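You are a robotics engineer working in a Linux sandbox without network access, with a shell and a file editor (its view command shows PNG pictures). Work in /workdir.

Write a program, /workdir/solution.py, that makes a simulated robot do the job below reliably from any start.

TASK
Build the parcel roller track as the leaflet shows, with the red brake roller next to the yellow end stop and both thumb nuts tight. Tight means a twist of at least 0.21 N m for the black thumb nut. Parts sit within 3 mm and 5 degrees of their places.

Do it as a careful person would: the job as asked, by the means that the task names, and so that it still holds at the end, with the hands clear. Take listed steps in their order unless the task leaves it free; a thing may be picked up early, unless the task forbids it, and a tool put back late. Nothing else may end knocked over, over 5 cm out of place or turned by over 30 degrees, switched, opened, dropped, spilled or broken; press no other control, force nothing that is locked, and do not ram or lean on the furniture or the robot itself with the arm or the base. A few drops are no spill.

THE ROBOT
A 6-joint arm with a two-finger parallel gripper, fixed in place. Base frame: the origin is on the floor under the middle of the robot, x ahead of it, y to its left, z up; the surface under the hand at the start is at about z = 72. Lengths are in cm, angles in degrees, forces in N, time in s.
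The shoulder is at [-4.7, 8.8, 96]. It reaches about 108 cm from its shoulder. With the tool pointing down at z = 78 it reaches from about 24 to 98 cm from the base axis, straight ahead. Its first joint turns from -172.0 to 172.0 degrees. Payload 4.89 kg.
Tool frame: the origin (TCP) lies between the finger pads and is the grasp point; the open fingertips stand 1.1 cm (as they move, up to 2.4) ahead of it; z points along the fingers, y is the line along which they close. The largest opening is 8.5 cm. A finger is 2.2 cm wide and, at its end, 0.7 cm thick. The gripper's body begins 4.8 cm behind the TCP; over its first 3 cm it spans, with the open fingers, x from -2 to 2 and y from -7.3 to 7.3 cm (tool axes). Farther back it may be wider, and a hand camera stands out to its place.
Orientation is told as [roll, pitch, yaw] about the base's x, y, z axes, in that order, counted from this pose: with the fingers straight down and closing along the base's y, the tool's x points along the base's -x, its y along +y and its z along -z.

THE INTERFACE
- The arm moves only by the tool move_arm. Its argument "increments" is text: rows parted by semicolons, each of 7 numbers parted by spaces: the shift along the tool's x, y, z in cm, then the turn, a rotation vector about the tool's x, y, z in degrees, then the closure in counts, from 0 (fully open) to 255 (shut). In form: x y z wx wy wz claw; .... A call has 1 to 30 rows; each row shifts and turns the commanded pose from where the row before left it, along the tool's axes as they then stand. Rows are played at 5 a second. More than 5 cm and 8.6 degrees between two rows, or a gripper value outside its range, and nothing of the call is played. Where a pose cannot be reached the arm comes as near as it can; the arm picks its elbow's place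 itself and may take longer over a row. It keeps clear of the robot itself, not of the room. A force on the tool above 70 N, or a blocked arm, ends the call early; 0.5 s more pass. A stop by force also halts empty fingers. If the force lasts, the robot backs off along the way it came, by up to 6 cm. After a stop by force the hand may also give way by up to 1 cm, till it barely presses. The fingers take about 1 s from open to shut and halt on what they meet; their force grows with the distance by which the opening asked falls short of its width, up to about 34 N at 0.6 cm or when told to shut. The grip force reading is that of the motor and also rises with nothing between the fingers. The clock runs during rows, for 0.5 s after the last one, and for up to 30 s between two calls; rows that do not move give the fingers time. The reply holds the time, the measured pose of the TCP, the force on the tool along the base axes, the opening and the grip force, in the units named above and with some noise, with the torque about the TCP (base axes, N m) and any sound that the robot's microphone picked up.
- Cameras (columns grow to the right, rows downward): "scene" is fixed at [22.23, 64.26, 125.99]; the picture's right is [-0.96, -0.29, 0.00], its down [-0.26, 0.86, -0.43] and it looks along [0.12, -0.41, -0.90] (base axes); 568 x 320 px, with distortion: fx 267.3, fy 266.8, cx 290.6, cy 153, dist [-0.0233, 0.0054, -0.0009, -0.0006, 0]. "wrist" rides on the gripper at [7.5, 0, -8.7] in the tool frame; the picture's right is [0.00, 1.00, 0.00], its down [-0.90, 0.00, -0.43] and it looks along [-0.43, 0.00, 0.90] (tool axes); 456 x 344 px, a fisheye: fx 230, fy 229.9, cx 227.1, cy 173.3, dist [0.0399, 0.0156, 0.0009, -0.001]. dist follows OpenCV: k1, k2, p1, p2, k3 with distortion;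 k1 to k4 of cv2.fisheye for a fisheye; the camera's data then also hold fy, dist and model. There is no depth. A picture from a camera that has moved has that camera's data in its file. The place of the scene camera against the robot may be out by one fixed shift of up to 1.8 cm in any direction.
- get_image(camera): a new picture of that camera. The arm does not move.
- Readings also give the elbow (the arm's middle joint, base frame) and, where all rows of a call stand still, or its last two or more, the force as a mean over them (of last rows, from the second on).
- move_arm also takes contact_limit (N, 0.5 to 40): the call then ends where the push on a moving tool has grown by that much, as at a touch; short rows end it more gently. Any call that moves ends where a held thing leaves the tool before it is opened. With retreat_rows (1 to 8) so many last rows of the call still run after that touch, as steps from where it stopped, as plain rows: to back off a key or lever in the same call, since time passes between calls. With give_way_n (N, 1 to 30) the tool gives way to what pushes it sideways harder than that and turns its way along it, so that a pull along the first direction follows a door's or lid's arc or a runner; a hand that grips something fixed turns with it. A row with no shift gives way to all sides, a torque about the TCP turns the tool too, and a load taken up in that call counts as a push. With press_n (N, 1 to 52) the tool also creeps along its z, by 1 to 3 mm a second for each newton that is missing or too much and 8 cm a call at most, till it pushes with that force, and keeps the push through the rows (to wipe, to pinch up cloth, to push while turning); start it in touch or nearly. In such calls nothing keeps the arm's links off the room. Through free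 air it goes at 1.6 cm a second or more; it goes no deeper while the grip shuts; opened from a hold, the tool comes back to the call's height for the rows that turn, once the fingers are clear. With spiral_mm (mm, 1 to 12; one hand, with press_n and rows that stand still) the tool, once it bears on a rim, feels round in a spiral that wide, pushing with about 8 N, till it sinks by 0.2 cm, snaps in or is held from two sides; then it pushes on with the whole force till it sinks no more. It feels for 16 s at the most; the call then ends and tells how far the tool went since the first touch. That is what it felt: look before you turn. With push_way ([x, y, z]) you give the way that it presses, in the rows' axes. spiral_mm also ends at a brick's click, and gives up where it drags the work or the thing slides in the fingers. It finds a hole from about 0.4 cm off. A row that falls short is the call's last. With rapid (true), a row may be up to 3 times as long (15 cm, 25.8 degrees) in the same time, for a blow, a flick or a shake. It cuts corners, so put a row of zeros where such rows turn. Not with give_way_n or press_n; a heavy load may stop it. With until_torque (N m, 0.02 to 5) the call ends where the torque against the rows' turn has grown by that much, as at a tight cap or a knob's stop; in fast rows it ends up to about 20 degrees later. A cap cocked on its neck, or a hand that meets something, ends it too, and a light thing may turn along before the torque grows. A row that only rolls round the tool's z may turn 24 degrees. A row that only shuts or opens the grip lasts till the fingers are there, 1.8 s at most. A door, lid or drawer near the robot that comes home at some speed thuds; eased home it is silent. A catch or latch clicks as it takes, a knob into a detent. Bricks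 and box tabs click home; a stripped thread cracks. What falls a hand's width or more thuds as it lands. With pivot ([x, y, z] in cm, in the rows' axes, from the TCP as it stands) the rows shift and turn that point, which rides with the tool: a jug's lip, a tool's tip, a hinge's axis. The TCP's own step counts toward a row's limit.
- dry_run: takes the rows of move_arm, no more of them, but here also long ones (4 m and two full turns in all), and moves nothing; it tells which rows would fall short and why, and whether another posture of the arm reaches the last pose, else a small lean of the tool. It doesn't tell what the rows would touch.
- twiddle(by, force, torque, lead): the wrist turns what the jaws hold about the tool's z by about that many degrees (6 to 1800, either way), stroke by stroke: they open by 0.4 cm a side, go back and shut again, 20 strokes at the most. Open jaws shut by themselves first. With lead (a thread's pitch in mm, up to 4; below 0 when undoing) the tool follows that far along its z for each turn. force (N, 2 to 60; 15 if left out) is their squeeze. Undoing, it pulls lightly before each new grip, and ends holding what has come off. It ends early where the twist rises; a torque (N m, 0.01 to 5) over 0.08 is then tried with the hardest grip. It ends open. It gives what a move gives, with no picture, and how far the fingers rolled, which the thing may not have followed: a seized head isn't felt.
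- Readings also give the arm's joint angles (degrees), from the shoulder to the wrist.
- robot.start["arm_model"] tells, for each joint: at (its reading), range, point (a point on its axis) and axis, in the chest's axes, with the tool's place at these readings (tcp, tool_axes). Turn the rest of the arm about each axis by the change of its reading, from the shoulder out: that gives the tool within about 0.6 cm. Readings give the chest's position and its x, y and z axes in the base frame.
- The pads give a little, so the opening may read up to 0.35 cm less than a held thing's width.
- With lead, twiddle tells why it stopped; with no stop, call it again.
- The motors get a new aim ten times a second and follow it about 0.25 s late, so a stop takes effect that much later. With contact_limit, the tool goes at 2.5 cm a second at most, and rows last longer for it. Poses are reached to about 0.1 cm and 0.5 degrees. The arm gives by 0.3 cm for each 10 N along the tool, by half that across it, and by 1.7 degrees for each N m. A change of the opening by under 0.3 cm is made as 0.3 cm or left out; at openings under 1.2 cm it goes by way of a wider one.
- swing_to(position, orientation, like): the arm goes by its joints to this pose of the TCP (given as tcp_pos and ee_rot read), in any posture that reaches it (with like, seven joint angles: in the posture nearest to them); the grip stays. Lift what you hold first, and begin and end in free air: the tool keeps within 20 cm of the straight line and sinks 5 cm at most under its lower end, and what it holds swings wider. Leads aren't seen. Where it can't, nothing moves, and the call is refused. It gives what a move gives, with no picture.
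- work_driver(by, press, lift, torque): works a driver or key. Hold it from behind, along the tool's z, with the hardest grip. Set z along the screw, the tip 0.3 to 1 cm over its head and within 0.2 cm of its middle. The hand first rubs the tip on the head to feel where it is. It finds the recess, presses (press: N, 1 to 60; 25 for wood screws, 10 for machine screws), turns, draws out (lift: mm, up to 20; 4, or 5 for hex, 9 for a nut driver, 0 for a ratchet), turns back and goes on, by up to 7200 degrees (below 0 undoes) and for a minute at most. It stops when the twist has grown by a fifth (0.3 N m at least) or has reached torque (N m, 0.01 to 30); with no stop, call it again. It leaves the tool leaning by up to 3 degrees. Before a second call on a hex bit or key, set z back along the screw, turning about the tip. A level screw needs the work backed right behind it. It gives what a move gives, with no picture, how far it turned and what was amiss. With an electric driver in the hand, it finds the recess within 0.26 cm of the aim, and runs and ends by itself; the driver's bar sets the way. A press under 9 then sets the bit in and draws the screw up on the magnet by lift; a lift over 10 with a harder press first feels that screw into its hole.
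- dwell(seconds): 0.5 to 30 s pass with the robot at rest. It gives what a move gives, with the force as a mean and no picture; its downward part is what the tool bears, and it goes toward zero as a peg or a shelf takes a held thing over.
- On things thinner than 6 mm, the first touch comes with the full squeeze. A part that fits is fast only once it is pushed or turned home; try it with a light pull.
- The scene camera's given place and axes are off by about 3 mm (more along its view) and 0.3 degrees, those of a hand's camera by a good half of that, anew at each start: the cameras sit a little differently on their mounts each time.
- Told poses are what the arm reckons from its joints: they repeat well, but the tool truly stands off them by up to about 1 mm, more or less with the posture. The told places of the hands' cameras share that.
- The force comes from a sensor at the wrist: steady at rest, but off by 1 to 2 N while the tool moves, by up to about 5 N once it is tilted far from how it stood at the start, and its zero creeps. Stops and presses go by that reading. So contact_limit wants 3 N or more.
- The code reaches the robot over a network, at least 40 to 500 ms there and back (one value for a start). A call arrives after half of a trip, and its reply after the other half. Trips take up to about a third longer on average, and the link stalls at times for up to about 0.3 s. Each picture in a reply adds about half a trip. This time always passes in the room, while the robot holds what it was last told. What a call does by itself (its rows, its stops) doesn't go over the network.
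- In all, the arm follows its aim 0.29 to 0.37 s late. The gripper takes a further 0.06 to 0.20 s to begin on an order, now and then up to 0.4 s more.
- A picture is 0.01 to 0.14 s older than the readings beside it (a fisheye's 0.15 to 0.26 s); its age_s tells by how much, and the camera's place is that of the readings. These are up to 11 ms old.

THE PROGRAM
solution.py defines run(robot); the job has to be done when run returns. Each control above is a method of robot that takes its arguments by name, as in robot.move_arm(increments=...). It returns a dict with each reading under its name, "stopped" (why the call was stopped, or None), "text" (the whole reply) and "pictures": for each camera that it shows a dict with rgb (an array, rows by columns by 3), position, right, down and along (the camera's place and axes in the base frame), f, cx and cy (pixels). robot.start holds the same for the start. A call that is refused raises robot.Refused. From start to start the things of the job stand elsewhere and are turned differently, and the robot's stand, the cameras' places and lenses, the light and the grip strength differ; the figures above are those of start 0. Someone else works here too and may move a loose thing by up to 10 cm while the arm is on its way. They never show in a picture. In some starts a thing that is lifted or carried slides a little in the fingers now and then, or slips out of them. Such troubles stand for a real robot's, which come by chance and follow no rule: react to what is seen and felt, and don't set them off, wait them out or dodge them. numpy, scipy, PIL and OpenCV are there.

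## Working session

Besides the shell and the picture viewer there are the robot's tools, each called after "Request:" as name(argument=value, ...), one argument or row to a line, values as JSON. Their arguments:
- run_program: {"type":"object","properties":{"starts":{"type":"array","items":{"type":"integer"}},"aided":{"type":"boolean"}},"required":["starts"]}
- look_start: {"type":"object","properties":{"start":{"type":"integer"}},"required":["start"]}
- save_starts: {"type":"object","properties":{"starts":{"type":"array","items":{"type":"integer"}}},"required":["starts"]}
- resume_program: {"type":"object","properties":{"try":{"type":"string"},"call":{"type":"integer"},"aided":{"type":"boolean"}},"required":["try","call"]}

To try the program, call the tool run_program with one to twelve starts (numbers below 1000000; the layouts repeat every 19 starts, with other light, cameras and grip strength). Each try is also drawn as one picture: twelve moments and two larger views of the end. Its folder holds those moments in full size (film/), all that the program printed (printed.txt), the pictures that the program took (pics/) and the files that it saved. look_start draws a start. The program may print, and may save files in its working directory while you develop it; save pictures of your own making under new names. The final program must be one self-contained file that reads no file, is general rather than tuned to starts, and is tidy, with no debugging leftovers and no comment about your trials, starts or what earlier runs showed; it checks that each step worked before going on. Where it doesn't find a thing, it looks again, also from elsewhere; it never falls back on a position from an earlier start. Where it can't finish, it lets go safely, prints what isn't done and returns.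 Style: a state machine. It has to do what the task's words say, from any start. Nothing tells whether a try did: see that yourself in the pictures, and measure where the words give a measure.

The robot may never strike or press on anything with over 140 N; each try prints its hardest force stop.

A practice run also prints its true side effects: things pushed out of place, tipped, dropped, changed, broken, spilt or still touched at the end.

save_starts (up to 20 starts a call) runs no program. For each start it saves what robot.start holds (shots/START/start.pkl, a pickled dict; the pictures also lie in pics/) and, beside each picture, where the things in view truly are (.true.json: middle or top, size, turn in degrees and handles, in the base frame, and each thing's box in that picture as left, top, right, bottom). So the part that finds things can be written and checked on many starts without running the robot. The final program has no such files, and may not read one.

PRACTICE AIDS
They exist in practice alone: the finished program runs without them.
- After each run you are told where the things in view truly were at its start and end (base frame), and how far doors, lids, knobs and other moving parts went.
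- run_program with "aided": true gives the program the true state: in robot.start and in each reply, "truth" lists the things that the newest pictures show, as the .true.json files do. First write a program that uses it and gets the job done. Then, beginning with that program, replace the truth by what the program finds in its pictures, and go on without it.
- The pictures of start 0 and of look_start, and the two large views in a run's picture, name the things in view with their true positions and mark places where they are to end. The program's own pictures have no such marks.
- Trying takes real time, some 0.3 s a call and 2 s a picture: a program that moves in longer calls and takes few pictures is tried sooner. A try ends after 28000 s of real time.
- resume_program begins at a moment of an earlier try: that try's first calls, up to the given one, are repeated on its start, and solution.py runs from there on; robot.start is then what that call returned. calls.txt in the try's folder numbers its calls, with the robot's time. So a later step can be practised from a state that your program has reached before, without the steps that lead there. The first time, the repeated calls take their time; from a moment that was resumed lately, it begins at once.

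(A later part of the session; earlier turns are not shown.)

```bash
cd /workdir && ls -la . src dev tmp | head -100 && wc -l src/* dev/*.py && cat src/a_head.py src/b_view.py
```

```text
.:
total 76
drwxr-xr-x  9 agent agent  4096 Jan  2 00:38 .
drwxr-xr-x 22 root  root   4096 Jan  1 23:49 ..
drwxr-xr-x  2 agent agent  4096 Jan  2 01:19 dev
drwxr-xr-x  2 agent agent  4096 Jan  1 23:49 pics
drwxr-xr-x 35 agent agent  4096 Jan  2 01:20 runs
drwxr-xr-x 21 agent agent  4096 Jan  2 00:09 shots
-rw-r--r--  1 agent agent 39497 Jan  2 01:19 solution.py
drwxr-xr-x  2 agent agent  4096 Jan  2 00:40 src
drwxr-xr-x  3 agent agent  4096 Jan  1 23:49 start0
drwxr-xr-x  2 agent agent  4096 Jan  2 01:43 tmp

dev:
total 76
drwxr-xr-x 2 agent agent 4096 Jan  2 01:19 .
drwxr-xr-x 9 agent agent 4096 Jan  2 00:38 ..
-rw-r--r-- 1 agent agent 2482 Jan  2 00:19 base.py
-rw-r--r-- 1 agent agent 1448 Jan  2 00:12 cam.py
-rw-r--r-- 1 agent agent 7424 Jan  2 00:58 collect.py
-rw-r--r-- 1 agent agent 1250 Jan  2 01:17 data.py
-rw-r--r-- 1 agent agent 9637 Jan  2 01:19 drops.py
-rw-r--r-- 1 agent agent  847 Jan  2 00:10 e1.py
-rw-r--r-- 1 agent agent 1776 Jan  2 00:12 e2.py
-rw-r--r-- 1 agent agent 1325 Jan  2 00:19 e3.py
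-rw-r--r-- 1 agent agent 1309 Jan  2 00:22 e4.py
-rw-r--r-- 1 agent agent 6471 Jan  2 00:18 meas.py
-rw-r--r-- 1 agent agent 3368 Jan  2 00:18 meas2.py
-rw-r--r-- 1 agent agent  588 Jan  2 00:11 mont.py
-rw-r--r-- 1 agent agent 1577 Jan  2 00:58 wrap.py

src:
total 56
drwxr-xr-x 2 agent agent  4096 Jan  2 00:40 .
drwxr-xr-x 9 agent agent  4096 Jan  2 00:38 ..
-rw-r--r-- 1 agent agent  2901 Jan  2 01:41 a_head.py
-rw-r--r-- 1 agent agent  9372 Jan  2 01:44 b_view.py
-rw-r--r-- 1 agent agent 11390 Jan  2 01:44 c_fit.py
-rw-r--r-- 1 agent agent  8203 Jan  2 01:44 d_find.py
-rw-r--r-- 1 agent agent  6054 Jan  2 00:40 e_arm.py

tmp:
total 9544
drwxr-xr-x 2 agent agent    4096 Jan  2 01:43 .
drwxr-xr-x 9 agent agent    4096 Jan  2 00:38 ..
-rw-r--r-- 1 agent agent    1303 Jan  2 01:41 f1.py
-rw-r--r-- 1 agent agent  157539 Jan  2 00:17 fit0.pk
-rw-r--r-- 1 agent agent 2586609 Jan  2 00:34 m.png
-rw-r--r-- 1 agent agent 2333823 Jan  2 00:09 m0.png
-rw-r--r-- 1 agent agent 1789918 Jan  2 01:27 m1.png
-rw-r--r-- 1 agent agent     526 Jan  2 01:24 m1.py
-rw-r--r-- 1 agent agent 1789918 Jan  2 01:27 m2.png
-rw-r--r-- 1 agent agent     771 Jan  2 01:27 m2.py
-rw-r--r-- 1 agent agent 1056404 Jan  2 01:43 m3.png
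-rw-r--r-- 1 agent agent     768 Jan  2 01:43 m3.py
-rw-r--r-- 1 agent agent    2088 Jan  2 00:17 mask.png
-rw-r--r-- 1 agent agent    1596 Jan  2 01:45 o1.txt
-rw-r--r-- 1 agent agent     334 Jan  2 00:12 r.py
-rw-r--r-- 1 agent agent    2450 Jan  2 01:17 r1.py
-rw-r--r-- 1 agent agent    1932 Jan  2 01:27 r2.py
-rw-r--r-- 1 agent agent    3292 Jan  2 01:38 r3.py
-rw-r--r-- 1 agent agent     715 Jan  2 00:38 t1.py
   92 src/a_head.py
  198 src/b_view.py
  222 src/c_fit.py
  156 src/d_find.py
  132 src/e_arm.py
   50 dev/base.py
   28 dev/cam.py
  111 dev/collect.py
   20 dev/data.py
  142 dev/drops.py
   19 dev/e1.py
   30 dev/e2.py
   19 dev/e3.py
   18 dev/e4.py
  114 dev/meas.py
   59 dev/meas2.py
   10 dev/mont.py
   29 dev/wrap.py
 1449 total
"""Builds the parcel roller track: four steel rollers, the red brake roller, the end stop, two thumb nuts.

The parts are found by fitting their shapes to the edges in the wrist camera's pictures.
Lengths are in cm, angles in degrees, forces in N.
"""
from collections import namedtuple

import cv2
import numpy as np
from scipy.spatial.transform import Rotation

X, Y, Z = np.eye(3)
TOOL_DOWN = np.diag([-1.0, 1.0, -1.0])
BENCH_Z = 72.0

# The frame: origin on the bench under its middle, x towards the end stop.
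RAIL_END, RAIL_IN, RAIL_OUT, RAIL_TOP = 16.0, 8.2, 8.7, 5.0
SLOTS = (-13.2, -8.0, -2.8, 2.4, 7.6)
SLOT_FLOOR, SLOT_HALF, SLOT_MOUTH = 3.4, 0.47, 0.74
SHELF_START, PLATE_TOP = 11.8, 1.0
STUD_X, STUD_Y, STUD_TOP, STUD_RADIUS = 13.9, 5.0, 9.6, 0.4

# The loose parts: origin in the middle, y along a roller or the stop, z along a hole.
ROLLER_RADIUS, ROLLER_HALF, CAP_END, AXLE_RADIUS, AXLE_END = 1.6, 7.6, 7.9, 0.38, 9.47
STOP_HALF, HOLE_RADIUS = np.array([1.5, 7.8, 1.4]), 0.45
NUT_RADIUS, NUT_HALF, BORE_RADIUS = 1.42, 0.8, 0.39
STEEL_ROLLER, BRAKE_ROLLER, END_STOP, THUMB_NUT = "steel roller", "red brake roller", "end stop", "thumb nut"

# Ratings of how well a shape matches the pictures.
DOUBTFUL, LIKELY, SURE = 0.35, 0.5, 0.68


# ---------------------------------------------------------------- geometry

def unit(v):
    return v / (np.linalg.norm(v, axis=-1, keepdims=True) + 1e-12)


def wrap(angle, period=360.0):
    return (angle + period / 2) % period - period / 2


def turn(axis, degrees):
    return Rotation.from_rotvec(unit(np.asarray(axis, float)) * degrees, degrees=True).as_matrix()


def heading(v):
    return float(np.degrees(np.arctan2(v[1], v[0])))


def angle_between(a, b):
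    return float(np.degrees(np.arccos(np.clip(unit(a) @ unit(b), -1, 1))))


class Pose(namedtuple("Pose", "p R")):
    """A place and the axes (columns of R) of a thing."""

    @staticmethod
    def upright(p, yaw=0.0):
        return Pose(np.array(p, float), turn(Z, yaw))

    @staticmethod
    def tool(p, yaw, pitch=0.0, roll=0.0):
        R = Rotation.from_euler("xyz", [roll, pitch, yaw], degrees=True).as_matrix()
        return Pose(np.array(p, float), R @ TOOL_DOWN)

    @property
    def yaw(self):
        return heading(self.R[:, 0])

    def tool_angles(self):
        return Rotation.from_matrix(self.R @ TOOL_DOWN).as_euler("xyz", degrees=True)

    def to_world(self, points):
        return np.asarray(points, float) @ self.R.T + self.p

    def to_local(self, points):
        return (np.asarray(points, float) - self.p) @ self.R

    def __matmul__(self, other):
        return Pose(self.to_world(other.p), self.R @ other.R)

    def inverse(self):
        return Pose(-self.p @ self.R, self.R.T)

    def shifted(self, by):
        return Pose(self.p + by, self.R)

    def at_height(self, z):
        return Pose(np.array([self.p[0], self.p[1], z]), self.R)


# ---------------------------------------------------------------- pictures

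# Outline of one finger with its links in the wrist picture, at three openings:
# pixels to the side of and below the picture's centre, at a focal length of 230.
FINGER_OPENINGS = (0.0, 4.5, 8.5)
FINGER_OUTLINES = np.array([
    [(0, 19), (0, 50), (0, 95), (0, 180), (230, 180), (195, 145), (65, 67), (28, 60), (25, 30), (13, 19)],
    [(41, 21), (40, 52), (48, 95), (48, 180), (230, 180), (220, 160), (130, 66), (78, 62), (67, 32), (54, 21)],
    [(81, 29), (76, 57), (94, 109), (60, 180), (240, 180), (230, 150), (185, 79), (130, 76), (113, 42), (95, 29)],
], float)
PALM_ROW = 130


class View:
    """A picture with its camera. `mount` corrects the camera's place and axes, `white` its colour cast."""

    def __init__(self, picture, opening=None, mount=None, white=None):
        self.rgb = np.asarray(picture["rgb"], np.float32)
        self.focal = np.array([picture["f"], picture.get("fy", picture["f"])], float)
        self.centre = np.array([picture["cx"], picture["cy"]], float)
        self.dist = np.array(list(picture.get("dist", [])) + [0.0] * 5, float)[:5]
        self.fisheye = picture.get("model") == "fisheye"
        axes = np.array([picture["right"], picture["down"], picture["along"]], float)
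        self.told_axes = Rotation.from_matrix(axes).as_matrix()
        self.told_eye = np.array(picture["position"], float)
        self.remount(np.zeros(6) if mount is None else mount)
        self.clear = self._clear_pixels(opening)
        smooth = cv2.GaussianBlur(self.rgb, (0, 0), 0.8)
        self.white = grey_tint(smooth[self.clear > 0]) if white is None else white
        self.colour = smooth / self.white
        edges = edge_field(smooth, 1.5, 0.04, rivals=2.5) * self.clear
        self.edge_parts = np.dstack([edges.real, edges.imag])

    def remount(self, mount):
        self.eye = self.told_eye + mount[:3] @ self.told_axes
        self.axes = Rotation.from_rotvec(mount[3:]).as_matrix().T @ self.told_axes

    def _clear_pixels(self, opening):
        """1 where the room is seen, 0 on the gripper, the picture's border and the lens's dark corners."""
        rows, cols = self.rgb.shape[:2]
        clear = np.zeros((rows, cols), np.uint8)
        clear[3:-3, 3:-3] = 1
        if opening is not None:
            scale = self.focal[0] / 230
            outline = np.apply_along_axis(lambda v: np.interp(opening, FINGER_OPENINGS, v), 0, FINGER_OUTLINES)
            hand = np.zeros_like(clear)
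            for side in (-1, 1):
                cv2.fillPoly(hand, [np.round(self.centre + scale * outline * [side, 1]).astype(np.int32)], 1)
            hand[int(self.centre[1] + scale * PALM_ROW):] = 1
            v, u = np.mgrid[:rows, :cols]
            hand[np.hypot(u - self.centre[0], v - self.centre[1]) > scale * 262] = 1
            clear[cv2.dilate(hand, np.ones((11, 11), np.uint8)) > 0] = 0
        return clear.astype(np.float32)

    def project(self, points):
        q = (points - self.eye) @ self.axes.T
        k = self.dist
        if self.fisheye:
            r = np.hypot(q[..., 0], q[..., 1]) + 1e-9
            t = np.arctan2(r, q[..., 2])
            t2 = t * t
            plane = q[..., :2] * (t * (1 + t2 * (k[0] + t2 * (k[1] + t2 * (k[2] + t2 * k[3])))) / r)[..., None]
        else:
            x, y = np.moveaxis(np.clip(q[..., :2] / np.maximum(q[..., 2:], 1e-3), -2.2, 2.2), -1, 0)
            r2 = x * x + y * y
            gain = 1 + r2 * (k[0] + r2 * (k[1] + r2 * k[4]))
            plane = np.stack([x * gain + 2 * k[2] * x * y + k[3] * (r2 + 2 * x * x),
                              y * gain + 2 * k[3] * x * y + k[2] * (r2 + 2 * y * y)], -1)
        return self.centre + self.focal * plane

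    @staticmethod
    def sample(image, pixels, method=cv2.INTER_LINEAR):
        grid = np.asarray(pixels, np.float32)
        flat = grid.reshape(-1, grid.shape[-2] if grid.ndim > 2 else 1, 2)
        values = cv2.remap(image, flat[..., 0], flat[..., 1], method)
        return values.reshape(grid.shape[:-1] + image.shape[2:])

    def sees(self, points):
        return self.sample(self.clear, self.project(points)) > 0.99

    def colours_at(self, points):
        """The colours at points in the room, and whether those are in sight."""
        pixels = self.project(points)
        return self.sample(self.colour, pixels), self.sample(self.clear, pixels) > 0.99

    def edges_at(self, points, directions, shifts):
        """How well (-1 to 1) edge samples lie on the picture's edges after each of the shifts."""
        along = unit(self.project(points + 0.01 * directions) - self.project(points)) @ [1, 1j]
        values = self.sample(self.edge_parts, self.project(points + shifts))
        return -(values[..., 0] * (along ** 2).real + values[..., 1] * (along ** 2).imag)


def edge_field(colour, floor=2.0, floor_share=0.05, rivals=0.0):
    """Edges as complex numbers: their strength (0 to 1) and twice the angle of their normal.

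    With `rivals`, stronger edges within so many pixels weaken an edge.
    """
    slope = cv2.Sobel(colour, -1, 1, 0, scale=1 / 8) + 1j * cv2.Sobel(colour, -1, 0, 1, scale=1 / 8)
    energy = (np.abs(slope) ** 2).sum(-1)
    if rivals:
        energy = energy + cv2.GaussianBlur(energy, (0, 0), rivals)
    return ((slope ** 2).sum(-1) / (energy + 3 * (floor + floor_share * colour.mean(-1)) ** 2)).astype(np.complex64)


def grey_tint(pixels):
    """The colour cast of the grey things among these pixels, as gains with a mean of 1."""
    gains = pixels / (pixels.mean(1, keepdims=True) + 1e-3)
    grey = (np.ptp(gains, axis=1) < 0.4) & (pixels.mean(1) >= np.median(pixels.mean(1)))
    return np.median(gains[grey], axis=0).astype(np.float32) if grey.sum() > 50 else np.ones(3, np.float32)


def ramp(value, low, high):
    return np.clip((value - low) / (high - low), 0, 1).astype(np.float32)


def shares(colour):
    return np.moveaxis(colour / (colour.sum(-1, keepdims=True) + 12), -1, 0)


def blue(colour):
    r, g, b = shares(colour)
    return ramp(b - r, 0.13, 0.22) * ramp(b - g, 0.07, 0.13)


def yellow(colour):
    r, g, b = shares(colour)
    return ramp(g - b, 0.15, 0.22) * ramp(g / (r + 1e-3), 0.66, 0.74)


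def red(colour):
    r, g, b = shares(colour)
    return ramp(r - g, 0.17, 0.27) * ramp(b / (g + 1e-3), 0.55, 0.75)


def tinted(colour):
    return ramp(np.ptp(shares(colour), axis=0), 0.12, 0.22)


def level_grid(centre, z, radius, step):
    """Points of a level square; the first index runs along y, the second along x."""
    ticks = np.arange(-round(radius / step), round(radius / step) + 1) * step
    x, y = np.meshgrid(centre[0] + ticks, centre[1] + ticks)
    return np.stack([x, y, np.full_like(x, z)], -1)


def patch(x_range, y_range, step=0.5):
    xs, ys = (np.linspace(a, b, int(round((b - a) / step)) + 1) for a, b in (x_range, y_range))
    return np.stack(np.meshgrid(xs, ys), -1).reshape(-1, 2)


def both_sides(points):
    return np.vstack([points, -points])


def stencil(points, yaw, step):
    """A filter kernel that takes the mean over these level points, turned by yaw."""
    cells = np.round(points @ turn(Z, yaw)[:2, :2].T / step).astype(int)
    half = np.abs(cells).max()
    kernel = np.zeros((2 * half + 1, 2 * half + 1), np.float32)
    np.add.at(kernel, (cells[:, 1] + half, cells[:, 0] + half), 1.0 / len(points))
    return kernel


def best_places(scores, grid, yaws, count, apart, yaw_apart=360.0, period=360.0):
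    """The highest peaks of scores[yaw, y, x], as (score, pose)."""
    scores, found = scores.copy(), []
    for _ in range(count):
        k, i, j = np.unravel_index(scores.argmax(), scores.shape)
        if not np.isfinite(scores[k, i, j]):
            break
        found.append((float(scores[k, i, j]), Pose.upright(grid[i, j], yaws[k])))
        near = np.linalg.norm(grid - grid[i, j], axis=-1) < apart
        alike = np.abs(wrap(np.asarray(yaws) - yaws[k], period)) < yaw_apart
        scores[alike[:, None, None] & near] = -np.inf
    return found


def match(views, pattern, centre, radius, step, yaws):
    """Scores a pattern at all places and yaws round a centre, on the views as if seen from straight above.

    Its rows are (feature, height, level points, weight); for edges the weight's phase is twice their normal's angle.
    """
    extent = radius + max(np.linalg.norm(points, axis=1).max() for _, _, points, _ in pattern)
    layers, scores = {}, 0
    for feature, height, points, weight in pattern:
        if (feature, height) not in layers:
            maps = [view.colours_at(level_grid(centre, centre[2] + height, extent, step)) for view in views]
            layers[feature, height] = (sum(feature(colours) * seen for colours, seen in maps)
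                                       / np.maximum(sum(seen for _, seen in maps), 1))
        layer = layers[feature, height] * np.conj(weight)
        phases = np.exp(-2j * np.radians(yaws) * np.iscomplexobj(layer))
        scores = scores + np.array([cv2.filter2D((layer * phase).real.astype(np.float32), -1, stencil(points, yaw, step),
                                                 borderType=cv2.BORDER_CONSTANT) for yaw, phase in zip(yaws, phases)])
    grid = level_grid(centre, centre[2], extent, step)
    scores[:, np.linalg.norm(grid[..., :2] - centre[:2], axis=-1) > radius] = -np.inf
    return scores, grid
```

```bash
cd /workdir && cat src/c_fit.py
```

```text
# ---------------------------------------------------------------- shapes and their fit to a picture's edges

def segment(a, b, spacing):
    """Samples of an edge: rows of point and direction."""
    a, b = np.array(a, float), np.array(b, float)
    count = max(1, int(round(np.linalg.norm(b - a) / spacing)))
    share = (np.arange(count)[:, None] + 0.5) / count
    return np.hstack([a + share * (b - a), np.tile(unit(b - a), (count, 1))])


def circle(centre, axis, radius, count, eye=None):
    """Samples of a circle; with an eye, of the arc of a cylinder's rim that faces it."""
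    angles = np.arange(count)[:, None] * 2 * np.pi / count
    outward = np.cos(angles) * X + np.sin(angles) * np.cross(axis, X)
    samples = np.hstack([centre + radius * outward, np.cross(axis, outward)])
    if eye is None:
        return samples
    return samples[(unit(eye - samples[:, :3]) * outward).sum(1) > 0.15]


def cylinder_sides(a, b, radius, eye, spacing):
    """Samples of the two lines where a cylinder's outline runs for this eye."""
    axis = unit(b - a)
    sight = eye - a - axis * ((eye - a) @ axis)
    sine = min(radius / (np.linalg.norm(sight) + 1e-9), 0.99)
    offsets = [radius * (sine * unit(sight) + side * np.sqrt(1 - sine ** 2) * np.cross(axis, unit(sight)))
               for side in (-1, 1)]
    return np.vstack([segment(a + o, b + o, spacing) for o in offsets])


def behind_boxes(points, eye, boxes, margin):
    """Which points are hidden from the eye by boxes (low and high corner), grown by a margin."""
    sight = eye - points
    sight = np.where(np.abs(sight) < 1e-9, 1e-9, sight)[:, None]
    low = (boxes[:, 0] - margin - points[:, None]) / sight
    high = (boxes[:, 1] + margin - points[:, None]) / sight
    enter, leave = np.minimum(low, high).max(-1), np.maximum(low, high).min(-1)
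    return ((enter < leave) & (leave > 0) & (enter < 1)).any(1)


class FrameShape:
    colour = staticmethod(blue)

    def __init__(self):
        edges, boxes = [], []
        for side in (-1, 1):
            for y, end in ((side * RAIL_IN, SHELF_START), (side * RAIL_OUT, RAIL_END)):
                marks = [-RAIL_END] + [x + d * SLOT_MOUTH for x in SLOTS for d in (-1, 1)] + [end]
                edges += [segment([a + 0.2, y, RAIL_TOP], [b - 0.2, y, RAIL_TOP], 0.7)
                          for a, b in zip(marks[::2], marks[1::2])]
                edges += [segment([x, y, 1.0], [x, y, RAIL_TOP - 0.2], 0.7) for x in (-RAIL_END, RAIL_END)]
                for x in SLOTS:
                    edges.append(segment([x - 0.2, y, SLOT_FLOOR], [x + 0.2, y, SLOT_FLOOR], 0.4))
                    edges += [segment([x + d, y, SLOT_FLOOR + 0.3], [x + d, y, RAIL_TOP - 0.4], 0.3)
                              for d in (-SLOT_HALF, SLOT_HALF)]
            low, high = sorted((side * RAIL_IN, side * RAIL_OUT))
            marks = [-RAIL_END] + [x + d * SLOT_HALF for x in SLOTS for d in (-1, 1)] + [RAIL_END]
            edges += [segment([x, low, RAIL_TOP], [x, high, RAIL_TOP], 0.5)
                      for x in [-RAIL_END] + [x + d * SLOT_MOUTH for x in SLOTS for d in (-1, 1)]]
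            boxes += [[[a, low, 0], [b, high, RAIL_TOP]] for a, b in zip(marks[::2], marks[1::2])]
            boxes.append([[-RAIL_END, low, 0], [RAIL_END, high, SLOT_FLOOR]])
        for x, z in ((-15, PLATE_TOP), (-11, PLATE_TOP), (SHELF_START, RAIL_TOP), (RAIL_END, RAIL_TOP)):
            edges.append(segment([x, -7.9, z], [x, 7.9, z], 0.6))
        boxes += [[[-15, -RAIL_IN, 0], [-11, RAIL_IN, PLATE_TOP]], [[11, -RAIL_IN, 0], [15, RAIL_IN, PLATE_TOP]],
                  [[SHELF_START, -RAIL_OUT, RAIL_TOP - 0.7], [RAIL_END, RAIL_OUT, RAIL_TOP]]]
        self.edges, self.boxes = np.vstack(edges), np.array(boxes, float)

    def outline(self, eye):
        return self.edges[~behind_boxes(self.edges[:, :3], eye, self.boxes, -0.03)]


class LongShape:
    """Its ends lie `half` its length from its middle, and their zones begin at `waist`."""

    def zones(self, points):
        y = points[:, 1]
        return y < -self.waist, np.abs(y) <= self.waist, y > self.waist


class RollerShape(LongShape):
    colour = None
    half, waist, lowest, highest, search_widths = ROLLER_HALF, 7.4, 1.6, 7.8, (2.2, 1.6, 1.0)
    top = np.array([[x, y, 1.5] for x in (-0.5, 0, 0.5) for y in range(-6, 7)])
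    boxes = np.array([[[-1.6, -CAP_END, -1.1], [1.6, CAP_END, 1.1]], [[-1.1, -CAP_END, -1.6], [1.1, CAP_END, 1.6]],
                      [[-0.4, -AXLE_END, -0.4], [0.4, AXLE_END, 0.4]]])

    @staticmethod
    def outline(eye):
        edges = [cylinder_sides(-7.3 * Y, 7.3 * Y, ROLLER_RADIUS, eye, 0.6)]
        for end in (-Y, Y):
            edges.append(circle(ROLLER_HALF * end, Y, ROLLER_RADIUS, 36, eye))
            axle = np.vstack([cylinder_sides((CAP_END + 0.2) * end, (AXLE_END - 0.15) * end, AXLE_RADIUS, eye, 0.25),
                              circle(AXLE_END * end, Y, AXLE_RADIUS - 0.05, 12, eye)])
            edges.append(axle[~behind_boxes(axle[:, :3], eye, RollerShape.boxes[:2], 0.0)])
        return np.vstack(edges)


class StopShape(LongShape):
    colour = staticmethod(yellow)
    half, waist, lowest, highest, search_widths = STOP_HALF[1], 6.0, 1.4, 11.5, (2.0, 1.2)
    top = np.array([[x, y, STOP_HALF[2]] for x in (-1, 1) for y in range(-7, 8)])
    boxes = np.array([[-STOP_HALF, STOP_HALF]])

    @staticmethod
    def outline(eye):
        edges = []
        for along in range(3):
            a, b = (along + 1) % 3, (along + 2) % 3
            for corner in np.array([(i, j) for i in (-1, 1) for j in (-1, 1)]):
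                if (corner * eye[[a, b]] > STOP_HALF[[a, b]]).any():
                    ends = np.zeros((2, 3))
                    ends[:, [a, b]] = corner * STOP_HALF[[a, b]]
                    ends[:, along] = np.array([-1, 1]) * (STOP_HALF[along] - 0.15)
                    edges.append(segment(*ends, 0.6 if along == 1 else 0.3))
        return np.vstack(edges + [StopShape.holes(eye)])

    @staticmethod
    def holes(eye):
        face = np.sign(eye[2]) * STOP_HALF[2] * Z
        return np.vstack([circle(face + y * Y, Z, HOLE_RADIUS, 14) for y in (-STUD_Y, STUD_Y)])


class NutShape:
    colour = None
    half, waist, lowest, highest, search_widths = NUT_RADIUS, 0.6, 0.8, 10.5, (1.0, 0.6)
    top = circle(NUT_HALF * Z, Z, 0.9, 12)[:, :3]
    boxes = np.array([[[-1.42, -0.9, -NUT_HALF], [1.42, 0.9, NUT_HALF]], [[-0.9, -1.42, -NUT_HALF], [0.9, 1.42, NUT_HALF]]])

    @staticmethod
    def outline(eye):
        face = np.sign(eye[2]) * NUT_HALF * Z
        return np.vstack([circle(face, Z, NUT_RADIUS, 32), circle(face, Z, BORE_RADIUS, 20),
                          circle(-face, Z, NUT_RADIUS, 32, eye)])

    @staticmethod
    def zones(points):
        bore = np.hypot(points[:, 0], points[:, 1]) < 2 * BORE_RADIUS
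        return bore, ~bore


FRAME, ROLLER, STOP, NUT = FrameShape(), RollerShape(), StopShape(), NutShape()

Fit = namedtuple("Fit", "pose support count mount")
Edges = namedtuple("Edges", "points slopes offsets found aligned")


def visible_outline(view, shape, pose, others):
    """The shape's edge samples in the room that neither the gripper nor other things (shape, pose) hide."""
    outline = shape.outline(pose.to_local(view.eye))
    points, directions = pose.to_world(outline[:, :3]), outline[:, 3:] @ pose.R.T
    seen = view.sees(points) if len(points) else np.zeros(0, bool)
    for other, place in others:
        seen &= ~behind_boxes(place.to_local(points), place.to_local(view.eye), other.boxes, 0.08)
    return points[seen], directions[seen]


def find_edges(view, shape, pose, others, reach):
    """Looks across each edge sample, up to `reach` pixels away, for the picture's edge."""
    points, directions = visible_outline(view, shape, pose, others)
    if not len(points):
        return Edges(points, points, np.zeros(0), np.zeros(0, bool), np.zeros(0, bool))
    pixels = view.project(points)
    along = unit(view.project(points + 0.01 * directions) - pixels)
    across = along[:, ::-1] * [-1, 1]
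    slopes = np.stack([((view.project(points + 0.01 * axis) - pixels) * across).sum(1) for axis in (X, Y, Z)], 1) / 0.01
    steps = np.arange(-reach - 1, reach + 1.01, 0.5)
    lines = pixels[:, None] + steps[:, None] * across[:, None]
    profile = sum(view.sample(view.rgb, lines + k * along[:, None], cv2.INTER_CUBIC) for k in (-1, 0, 1)) / 3
    change = np.linalg.norm(profile[:, 2:] - profile[:, :-2], axis=2)
    strength = (change / (2.0 + 0.02 * profile[:, 1:-1].mean(2)))[:, 1:-1]
    peaks = (change[:, 1:-1] > change[:, :-2]) & (change[:, 1:-1] >= change[:, 2:]) & (strength > 1)
    if shape.colour is not None:
        tint = shape.colour(view.sample(view.colour, lines))
        peaks &= cv2.dilate(tint, np.ones((1, 9), np.uint8))[:, 2:-2] > 0.3
    rating = peaks * np.sqrt(strength) * np.exp(-(steps[2:-2] / reach) ** 2)
    best, rows = rating.argmax(1) + 1, np.arange(len(points))
    before, peak, after = (change[rows, best + k] for k in (-1, 0, 1))
    offsets = steps[best + 1] + 0.25 * (before - after) / np.minimum(before - 2 * peak + after, -1e-6)
    field = view.sample(view.edge_parts, pixels + offsets[:, None] * across) @ [1, 1j]
    aligned = np.abs(np.angle(field * np.conj(across @ [1, 1j]) ** 2, deg=True)) < 50
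    return Edges(points, slopes, offsets, rating.max(1) > 0, aligned)


LEVEL = (3.0, 3.0, 0.0, 0.0, 0.0, 10.0)
LEVEL_ANY_HEIGHT = (3.0, 3.0, 1.0, 0.0, 0.0, 10.0)
MOUNT_SPREAD = np.array([0.2, 0.2, 0.2, 0.004, 0.004, 0.004])


def fit_shape(views, shape, pose, spread, others=(), reaches=(5, 4, 3, 2, 2), mount=None):
    """Moves a shape till its outline lies on the pictures' edges.

    `spread` tells how far it may shift along and turn about its own axes (0: not at all).
    Given a `mount`, the camera's seat on the gripper is worked out as well.
    `support` is the share of the outline that ends on an edge.
    """
    spread = np.r_[spread[:3], np.radians(spread[3:]), MOUNT_SPREAD * (mount is not None)]
    moved = np.zeros(12)
    for reach in reaches:
        rows, offsets = [], []
        for view in views:
            edges = find_edges(view, shape, pose, others, reach)
            points, slopes = edges.points[edges.found], edges.slopes[edges.found]
            rows.append(np.hstack([slopes @ pose.R, np.cross(points - pose.p, slopes) @ pose.R,
                                   -slopes @ view.axes.T, -np.cross(points - view.eye, slopes) @ view.axes.T]))
            offsets.append(edges.offsets[edges.found])
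        rows, offsets = np.vstack(rows) * spread, np.concatenate(offsets)
        step = np.zeros(12)
        for width in np.geomspace(reach, 0.2 * reach, 6):
            weights = 1 / (1 + ((offsets - rows @ step) / width) ** 2) ** 2
            step = np.linalg.solve(rows.T @ (rows * weights[:, None]) + np.eye(12), rows.T @ (weights * offsets) - moved)
        moved += step
        step = step * spread
        pose = pose @ Pose(step[:3], Rotation.from_rotvec(step[3:6]).as_matrix())
        if mount is not None:
            mount = mount + step[6:]
            for view in views:
                view.remount(mount)
    final = [find_edges(view, shape, pose, others, 2) for view in views]
    hits = np.concatenate([edges.found & (np.abs(edges.offsets) < 0.8) for edges in final])
    return Fit(pose, float(hits.sum() / max(len(hits), 1)), int(hits.sum()), mount)
```

```bash
cd /workdir && cat src/d_find.py src/e_arm.py
```

```text
# ---------------------------------------------------------------- finding the things

Thing = namedtuple("Thing", "name shape pose rating")
ANY_POSE = {ROLLER: (1.0, 1.0, 1.0, 6.0, 0.0, 6.0), STOP: (1.0, 1.0, 1.0, 5.0, 8.0, 6.0), NUT: (1.0, 1.0, 1.0, 3.0, 3.0, 0.0)}


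def frame_pattern(rollers_in, stop_on):
    rails = both_sides(patch((-15.5, 15.5), (8.45, 8.45)))
    around = both_sides(np.vstack([patch((-14, 14), (12.5, 13.5), 1), patch((19, 20), (-8, 8), 1)]))
    pattern = [(blue, RAIL_TOP - 0.3, rails, 0.25), (blue, 2.5, rails, 0.15),
               (blue, 1.0, patch((-7, 6), (-3, 3), 1), -0.5), (blue, RAIL_TOP, around, -0.5)]
    if stop_on:
        pattern.append((yellow, RAIL_TOP + 2 * STOP_HALF[2], patch((12.9, 14.9), (-7, 7)), 0.35))
    else:
        pattern.append((blue, RAIL_TOP, patch((12.3, 15.5), (-8, 8)), 0.35))
    if not rollers_in:
        pattern.append((blue, PLATE_TOP, patch((-14.5, -11.5), (-7, 7)), 0.25))
    return pattern


def guess_frame(views, centre, radius, step, count, rollers_in=False, stop_on=False):
    """Likely poses of the frame by its colour, as (score, pose)."""
    yaws = np.arange(0, 360, 8 * step)
    scores, grid = match(views, frame_pattern(rollers_in, stop_on), centre, radius, step, yaws)
    return best_places(scores, grid, yaws, count, 4 * step, 30)


def roller_guesses(view, centre, radius):
    body = patch((-1, 1), (-7, 7), 0.25)
    pattern = [(edge_field, 0, both_sides(patch((1.65, 1.65), (-7, 7), 0.25)), 0.25), (edge_field, 0, body, 0.2),
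               (edge_field, 0, both_sides(patch((-1.25, 1.25), (7.4, 7.9), 0.25)), -0.4),
               (edge_field, 0, both_sides(patch((-0.5, 0.5), (8.4, 9.2), 0.25)), 0.15),
               (tinted, 0, body, -0.3), (red, 0, body, 0.4)]
    yaws = np.arange(0, 180, 5)
    scores, grid = match([view], pattern, centre + 3.5 * Z, radius, 0.25, yaws)
    return [pose for _, pose in best_places(scores, grid, yaws, 12, 2.0, 20, 180)]


def stop_guesses(view, centre, radius):
    around = both_sides(np.vstack([patch((2.8, 3.3), (-8, 8)), patch((-2, 2), (9.5, 10))]))
    pattern = [(yellow, 0, patch((-1.25, 1.25), (-7.5, 7.5), 0.25), 1.0), (yellow, 0, around, -1.0)]
    yaws = np.arange(0, 180, 4)
    scores, grid = match([view], pattern, centre + 3.5 * Z, radius, 0.25, yaws)
    return [pose for score, pose in best_places(scores, grid, yaws, 3, 6.0) if score > 0.3]


def nut_guesses(view, centre, radius):
    normals = np.exp(1j * np.linspace(0, np.pi, 10, endpoint=False))
    pattern = [(edge_field, NUT_HALF, both_sides(np.outer([0.3, 0.45, 1.35, 1.55], [n.real, n.imag])), 0.1 * n * n)
               for n in normals]
    pattern.append((tinted, NUT_HALF, NUT.top[:, :2], -0.3))
    return [pose for height in (1.5, 7.0)
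            for _, pose in best_places(*match([view], pattern, centre + height * Z, radius, 0.15, [0.0]), [0.0], 5, 2.0)]


def outlines(views, shape, pose):
    """For each view: edge samples and their directions in the room, and their places along the shape."""
    local = [shape.outline(pose.to_local(view.eye)) for view in views]
    return [(view, pose.to_world(rows[:, :3]), rows[:, 3:] @ pose.R.T, rows[:, 1]) for view, rows in zip(views, local)]


def shift_grid(point, eye, width, heights):
    """Shifts that take a point to all these heights along the line of sight, and up to `width` aside."""
    ticks = np.arange(-width, width + 0.1, 0.2)
    shifts = np.stack(np.meshgrid(ticks, ticks, heights - point[2]), -1).reshape(-1, 3)
    shifts[:, :2] += shifts[:, 2:] * (point - eye)[:2] / (point - eye)[2]
    return shifts


def place_whole(views, shape, pose, eye, width, heights):
    """Shifts a small thing to where its outline matches best."""
    shifts = shift_grid(pose.p, eye, width, heights)
    scores = sum(view.edges_at(points, directions, shifts[:, None]).mean(1)
                 for view, points, directions, _ in outlines(views, shape, pose))
    return pose.shifted(shifts[scores.argmax()])


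def place_ends(views, shape, pose, eye, width, heights):
    """Looks for the two ends of a long thing, and takes the pair that matches best at its length."""
    seen = outlines(views, shape, pose)
    ends, moves, scores = pose.to_world([-shape.half * Y, shape.half * Y]), [], []
    for side, end in zip((-1, 1), ends):
        shifts = shift_grid(end, eye, width, heights)
        score = sum(view.edges_at(points[side * y > shape.waist], directions[side * y > shape.waist], shifts[:, None]).mean(1)
                    for view, points, directions, y in seen) / len(views)
        best = np.argsort(-score)[:200]
        moves.append(shifts[best])
        scores.append(score[best])
    lengths = np.linalg.norm(ends[1] + moves[1] - (ends[0] + moves[0])[:, None], axis=-1)
    total = scores[0][:, None] + scores[1] - np.maximum(np.abs(lengths - 2 * shape.half) - 0.15, 0)
    i, j = np.unravel_index(np.argsort(-total, axis=None)[:600], total.shape)
    total = total[i, j]
    for view, points, directions, y in seen:
        middle = np.abs(y) < shape.waist
        share = 0.5 + y[middle, None] / (2 * shape.half)
        shifts = moves[0][i, None] * (1 - share) + moves[1][j, None] * share
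        total += view.edges_at(points[middle], directions[middle], shifts).mean(1) / len(views)
    a, b = ends[0] + moves[0][i[total.argmax()]], ends[1] + moves[1][j[total.argmax()]]
    across = unit(np.cross(b - a, Z))
    return Pose((a + b) / 2, np.stack([across, unit(b - a), np.cross(across, unit(b - a))], 1))


def rate(views, shape, pose, others=()):
    """0 to 1: the share of the outline that lies on edges, in each of the shape's zones alike."""
    edges = [find_edges(view, shape, pose, others, 2) for view in views]
    hits = np.concatenate([e.found & e.aligned & (np.abs(e.offsets) < 0.9) for e in edges])
    zones = shape.zones(pose.to_local(np.vstack([e.points for e in edges])))
    return float(np.prod([(hits[zone].sum() + 1.0) / (zone.sum() + 3) for zone in zones]) ** (1 / len(zones)))


def tint_of(views, shape, pose, feature):
    """The mean of a colour feature over the thing's top."""
    maps = [view.colours_at(pose.to_world(shape.top)) for view in views]
    return sum(feature(colours)[seen].sum() for colours, seen in maps) / max(sum(seen.sum() for _, seen in maps), 1)


def identify(views, shape, pose, others=()):
    """Names the thing by its colour, and rates it."""
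    rating = rate(views, shape, pose, others)
    if shape is STOP:
        return Thing(END_STOP, shape, pose, rating * min(1.0, 1.5 * tint_of(views, shape, pose, yellow)))
    if shape is ROLLER and tint_of(views, shape, pose, red) > 0.4:
        return Thing(BRAKE_ROLLER, shape, pose, rating)
    rating *= min(1.0, 1.4 - tint_of(views, shape, pose, tinted))
    return Thing(STEEL_ROLLER if shape is ROLLER else THUMB_NUT, shape, pose, rating)


def overlap(a, b):
    """Whether two things of one shape would lie in each other."""
    offset = np.abs(a.pose.to_local(b.pose.p))
    return np.hypot(offset[0], offset[2]) < 2.4 and offset[1] < 1.7 * a.shape.half


def find_things(views, shape, centre, radius):
    """All things of a shape round a point of the bench, best first."""
    guesses = {ROLLER: roller_guesses, STOP: stop_guesses, NUT: nut_guesses}[shape]
    place = place_whole if shape is NUT else place_ends
    heights = centre[2] + np.arange(shape.lowest, shape.highest, 0.35)
    things = []
    for view in views:
        for pose in guesses(view, centre, radius):
            if any(t.rating > SURE and np.linalg.norm(view.project(t.pose.p) - view.project(pose.p)) < 10 for t in things):
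                continue
            for width in shape.search_widths:
                pose = place(views, shape, pose, view.eye, width, heights)
                pose = fit_shape(views, shape, pose, ANY_POSE[shape], reaches=(3, 2, 2)).pose
                things.append(identify(views, shape, pose))
                if not 0.6 * DOUBTFUL < things[-1].rating < SURE:
                    break
    kept = []
    for thing in sorted(things, key=lambda t: -t.rating):
        if thing.rating > DOUBTFUL and not any(overlap(other, thing) for other in kept):
            kept.append(thing)
    return kept


# ---------------------------------------------------------------- the arm

FULL_OPENING = 8.5
ELBOW, LAST_JOINT = 3, 6


class Blocked(Exception):
    """The arm stopped short on a way that should have been free."""


class Arm:
    """Moves the tool to poses in the base frame and keeps track of the pose last commanded."""

    def __init__(self, robot):
        self.robot = robot
        self.reading = robot.start
        self.aim = self.pose
        self.claw = self.counts(self.opening)
        model = robot.start["arm_model"]
        self.chest = Pose(np.array(robot.start["chest position"], float), np.array(robot.start["chest axes"], float).T)
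        self.joint_zero, self.joint_range = np.array(model["at"], float), np.array(model["range"], float)
        self.joint_points, self.joint_axes = np.array(model["point"], float), np.array(model["axis"], float)
        self.tool_zero = Pose(np.array(model["tcp"], float), Rotation.from_matrix(np.array(model["tool_axes"]).T).as_matrix())

    @property
    def pose(self):
        roll, pitch, yaw = self.reading["ee_rot"]
        return Pose.tool(self.reading["tcp_pos"], yaw, pitch, roll)

    @property
    def opening(self):
        return float(self.reading["width"])

    @property
    def joints(self):
        return np.array(self.reading["joint angles"], float)

    @staticmethod
    def counts(opening):
        return int(np.clip(round(255 * (1 - opening / FULL_OPENING)), 0, 255))

    def bearing(self, point):
        """The first joint's angle with the tool over this point."""
        offset = point - self.chest.to_world(self.joint_points[0])
        sideways = abs((self.tool_zero.p - self.joint_points[0]) @ self.joint_axes[1])
        return heading(offset) - np.degrees(np.arcsin(min(sideways / max(np.hypot(*offset[:2]), 1e-6), 1)))

    def forward(self, joints):
        """The tool's pose and its Jacobian (per degree)."""
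        link, points, axes = self.chest, [], []
        for point, axis, change in zip(self.joint_points, self.joint_axes, joints - self.joint_zero):
            points.append(link.to_world(point))
            axes.append(link.R @ axis)
            R = turn(axis, change)
            link = link @ Pose(point - R @ point, R)
        tool = link @ self.tool_zero
        return tool, np.hstack([np.radians(np.cross(axes, tool.p - np.array(points))), axes]).T

    def reaches(self, pose, elbow_margin=16.0):
        """Whether the arm gets there with its elbow still bent by so much."""
        joints = self.joint_zero.copy()
        joints[0] = self.bearing(pose.p)
        joints[LAST_JOINT] = wrap(joints[0] - pose.tool_angles()[2])
        low, high = self.joint_range.T.copy()
        low[ELBOW] = elbow_margin
        for _ in range(40):
            tool, jacobian = self.forward(joints)
            miss = np.r_[pose.p - tool.p, Rotation.from_matrix(pose.R @ tool.R.T).as_rotvec(degrees=True)]
            if np.abs(miss).max() < 0.03:
                return True
            step = jacobian.T @ np.linalg.solve(jacobian @ jacobian.T + 1e-4 * np.eye(6), miss)
            joints = np.clip(joints + step / max(1, np.abs(step).max() / 20), low, high)
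        return False

    def _rows(self, targets, step):
        """Rows along straight lines; the hand turns the way round that keeps its last joint in range."""
        rows, pose = [], self.aim
        angles = pose.tool_angles()
        told_yaw = self.joints[0] - self.joints[LAST_JOINT]
        angles[2] = told_yaw + wrap(angles[2] - told_yaw)
        for target in targets:
            start, goal = pose.p, target.tool_angles()
            goal[2] = self.bearing(target.p) + wrap(goal[2] - self.bearing(target.p))
            count = int(max(1, np.ceil(np.linalg.norm(target.p - start) / step), np.ceil(np.abs(goal - angles).sum() / 8)))
            for share in np.arange(1, count + 1) / count:
                roll, pitch, yaw = angles + share * (goal - angles)
                following = Pose.tool(start + share * (target.p - start), yaw, pitch, roll)
                change = pose.inverse() @ following
                rows.append(np.r_[change.p, Rotation.from_matrix(change.R).as_rotvec(degrees=True)])
                pose = following
            angles = goal
        return rows

    def play(self, rows, **options):
        """Plays rows with the present grip; returns why the arm stopped early, or None."""
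        for first in range(0, len(rows), 30):
            text = "; ".join(" ".join(f"{v:.4f}" for v in row) + f" {self.claw}" for row in rows[first:first + 30])
            self.reading = self.robot.move_arm(increments=text, **options)
            if self.reading["stopped"]:
                return self.reading["stopped"]
        return None

    def resync(self):
        self.aim = self.pose

    def move(self, *targets, step=4.0, rest=2, **options):
        """Goes through the poses; returns why the arm stopped early, or None."""
        stopped = self.play(self._rows(targets, step) + [np.zeros(6)] * rest, **options)
        self.aim = targets[-1]
        miss = self.aim.inverse() @ self.pose
        if stopped or (rest and (np.abs(miss.p).max() > 0.12 or Rotation.from_matrix(miss.R).magnitude() > 0.011)):
            self.resync()
        return stopped

    def align(self, target):
        """Goes to a near pose and trims away what the readings still show of an error."""
        goal = target
        for _ in range(4):
            stopped = self.move(goal, step=1.5)
            shift = target.p - self.pose.p
            twist = Rotation.from_matrix(target.R @ self.pose.R.T).as_rotvec(degrees=True)
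            shift, twist = shift * (np.abs(shift) > [0.055, 0.055, 0.3]), twist * (np.abs(twist) > 0.31)
            if stopped or not (shift.any() or twist.any()):
                break
            goal = Pose(self.aim.p + 0.8 * shift, Rotation.from_rotvec(0.8 * twist, degrees=True).as_matrix() @ self.aim.R)
        return stopped

    def grip(self, opening):
        self.claw = self.counts(opening)
        self.play([np.zeros(6)])
```

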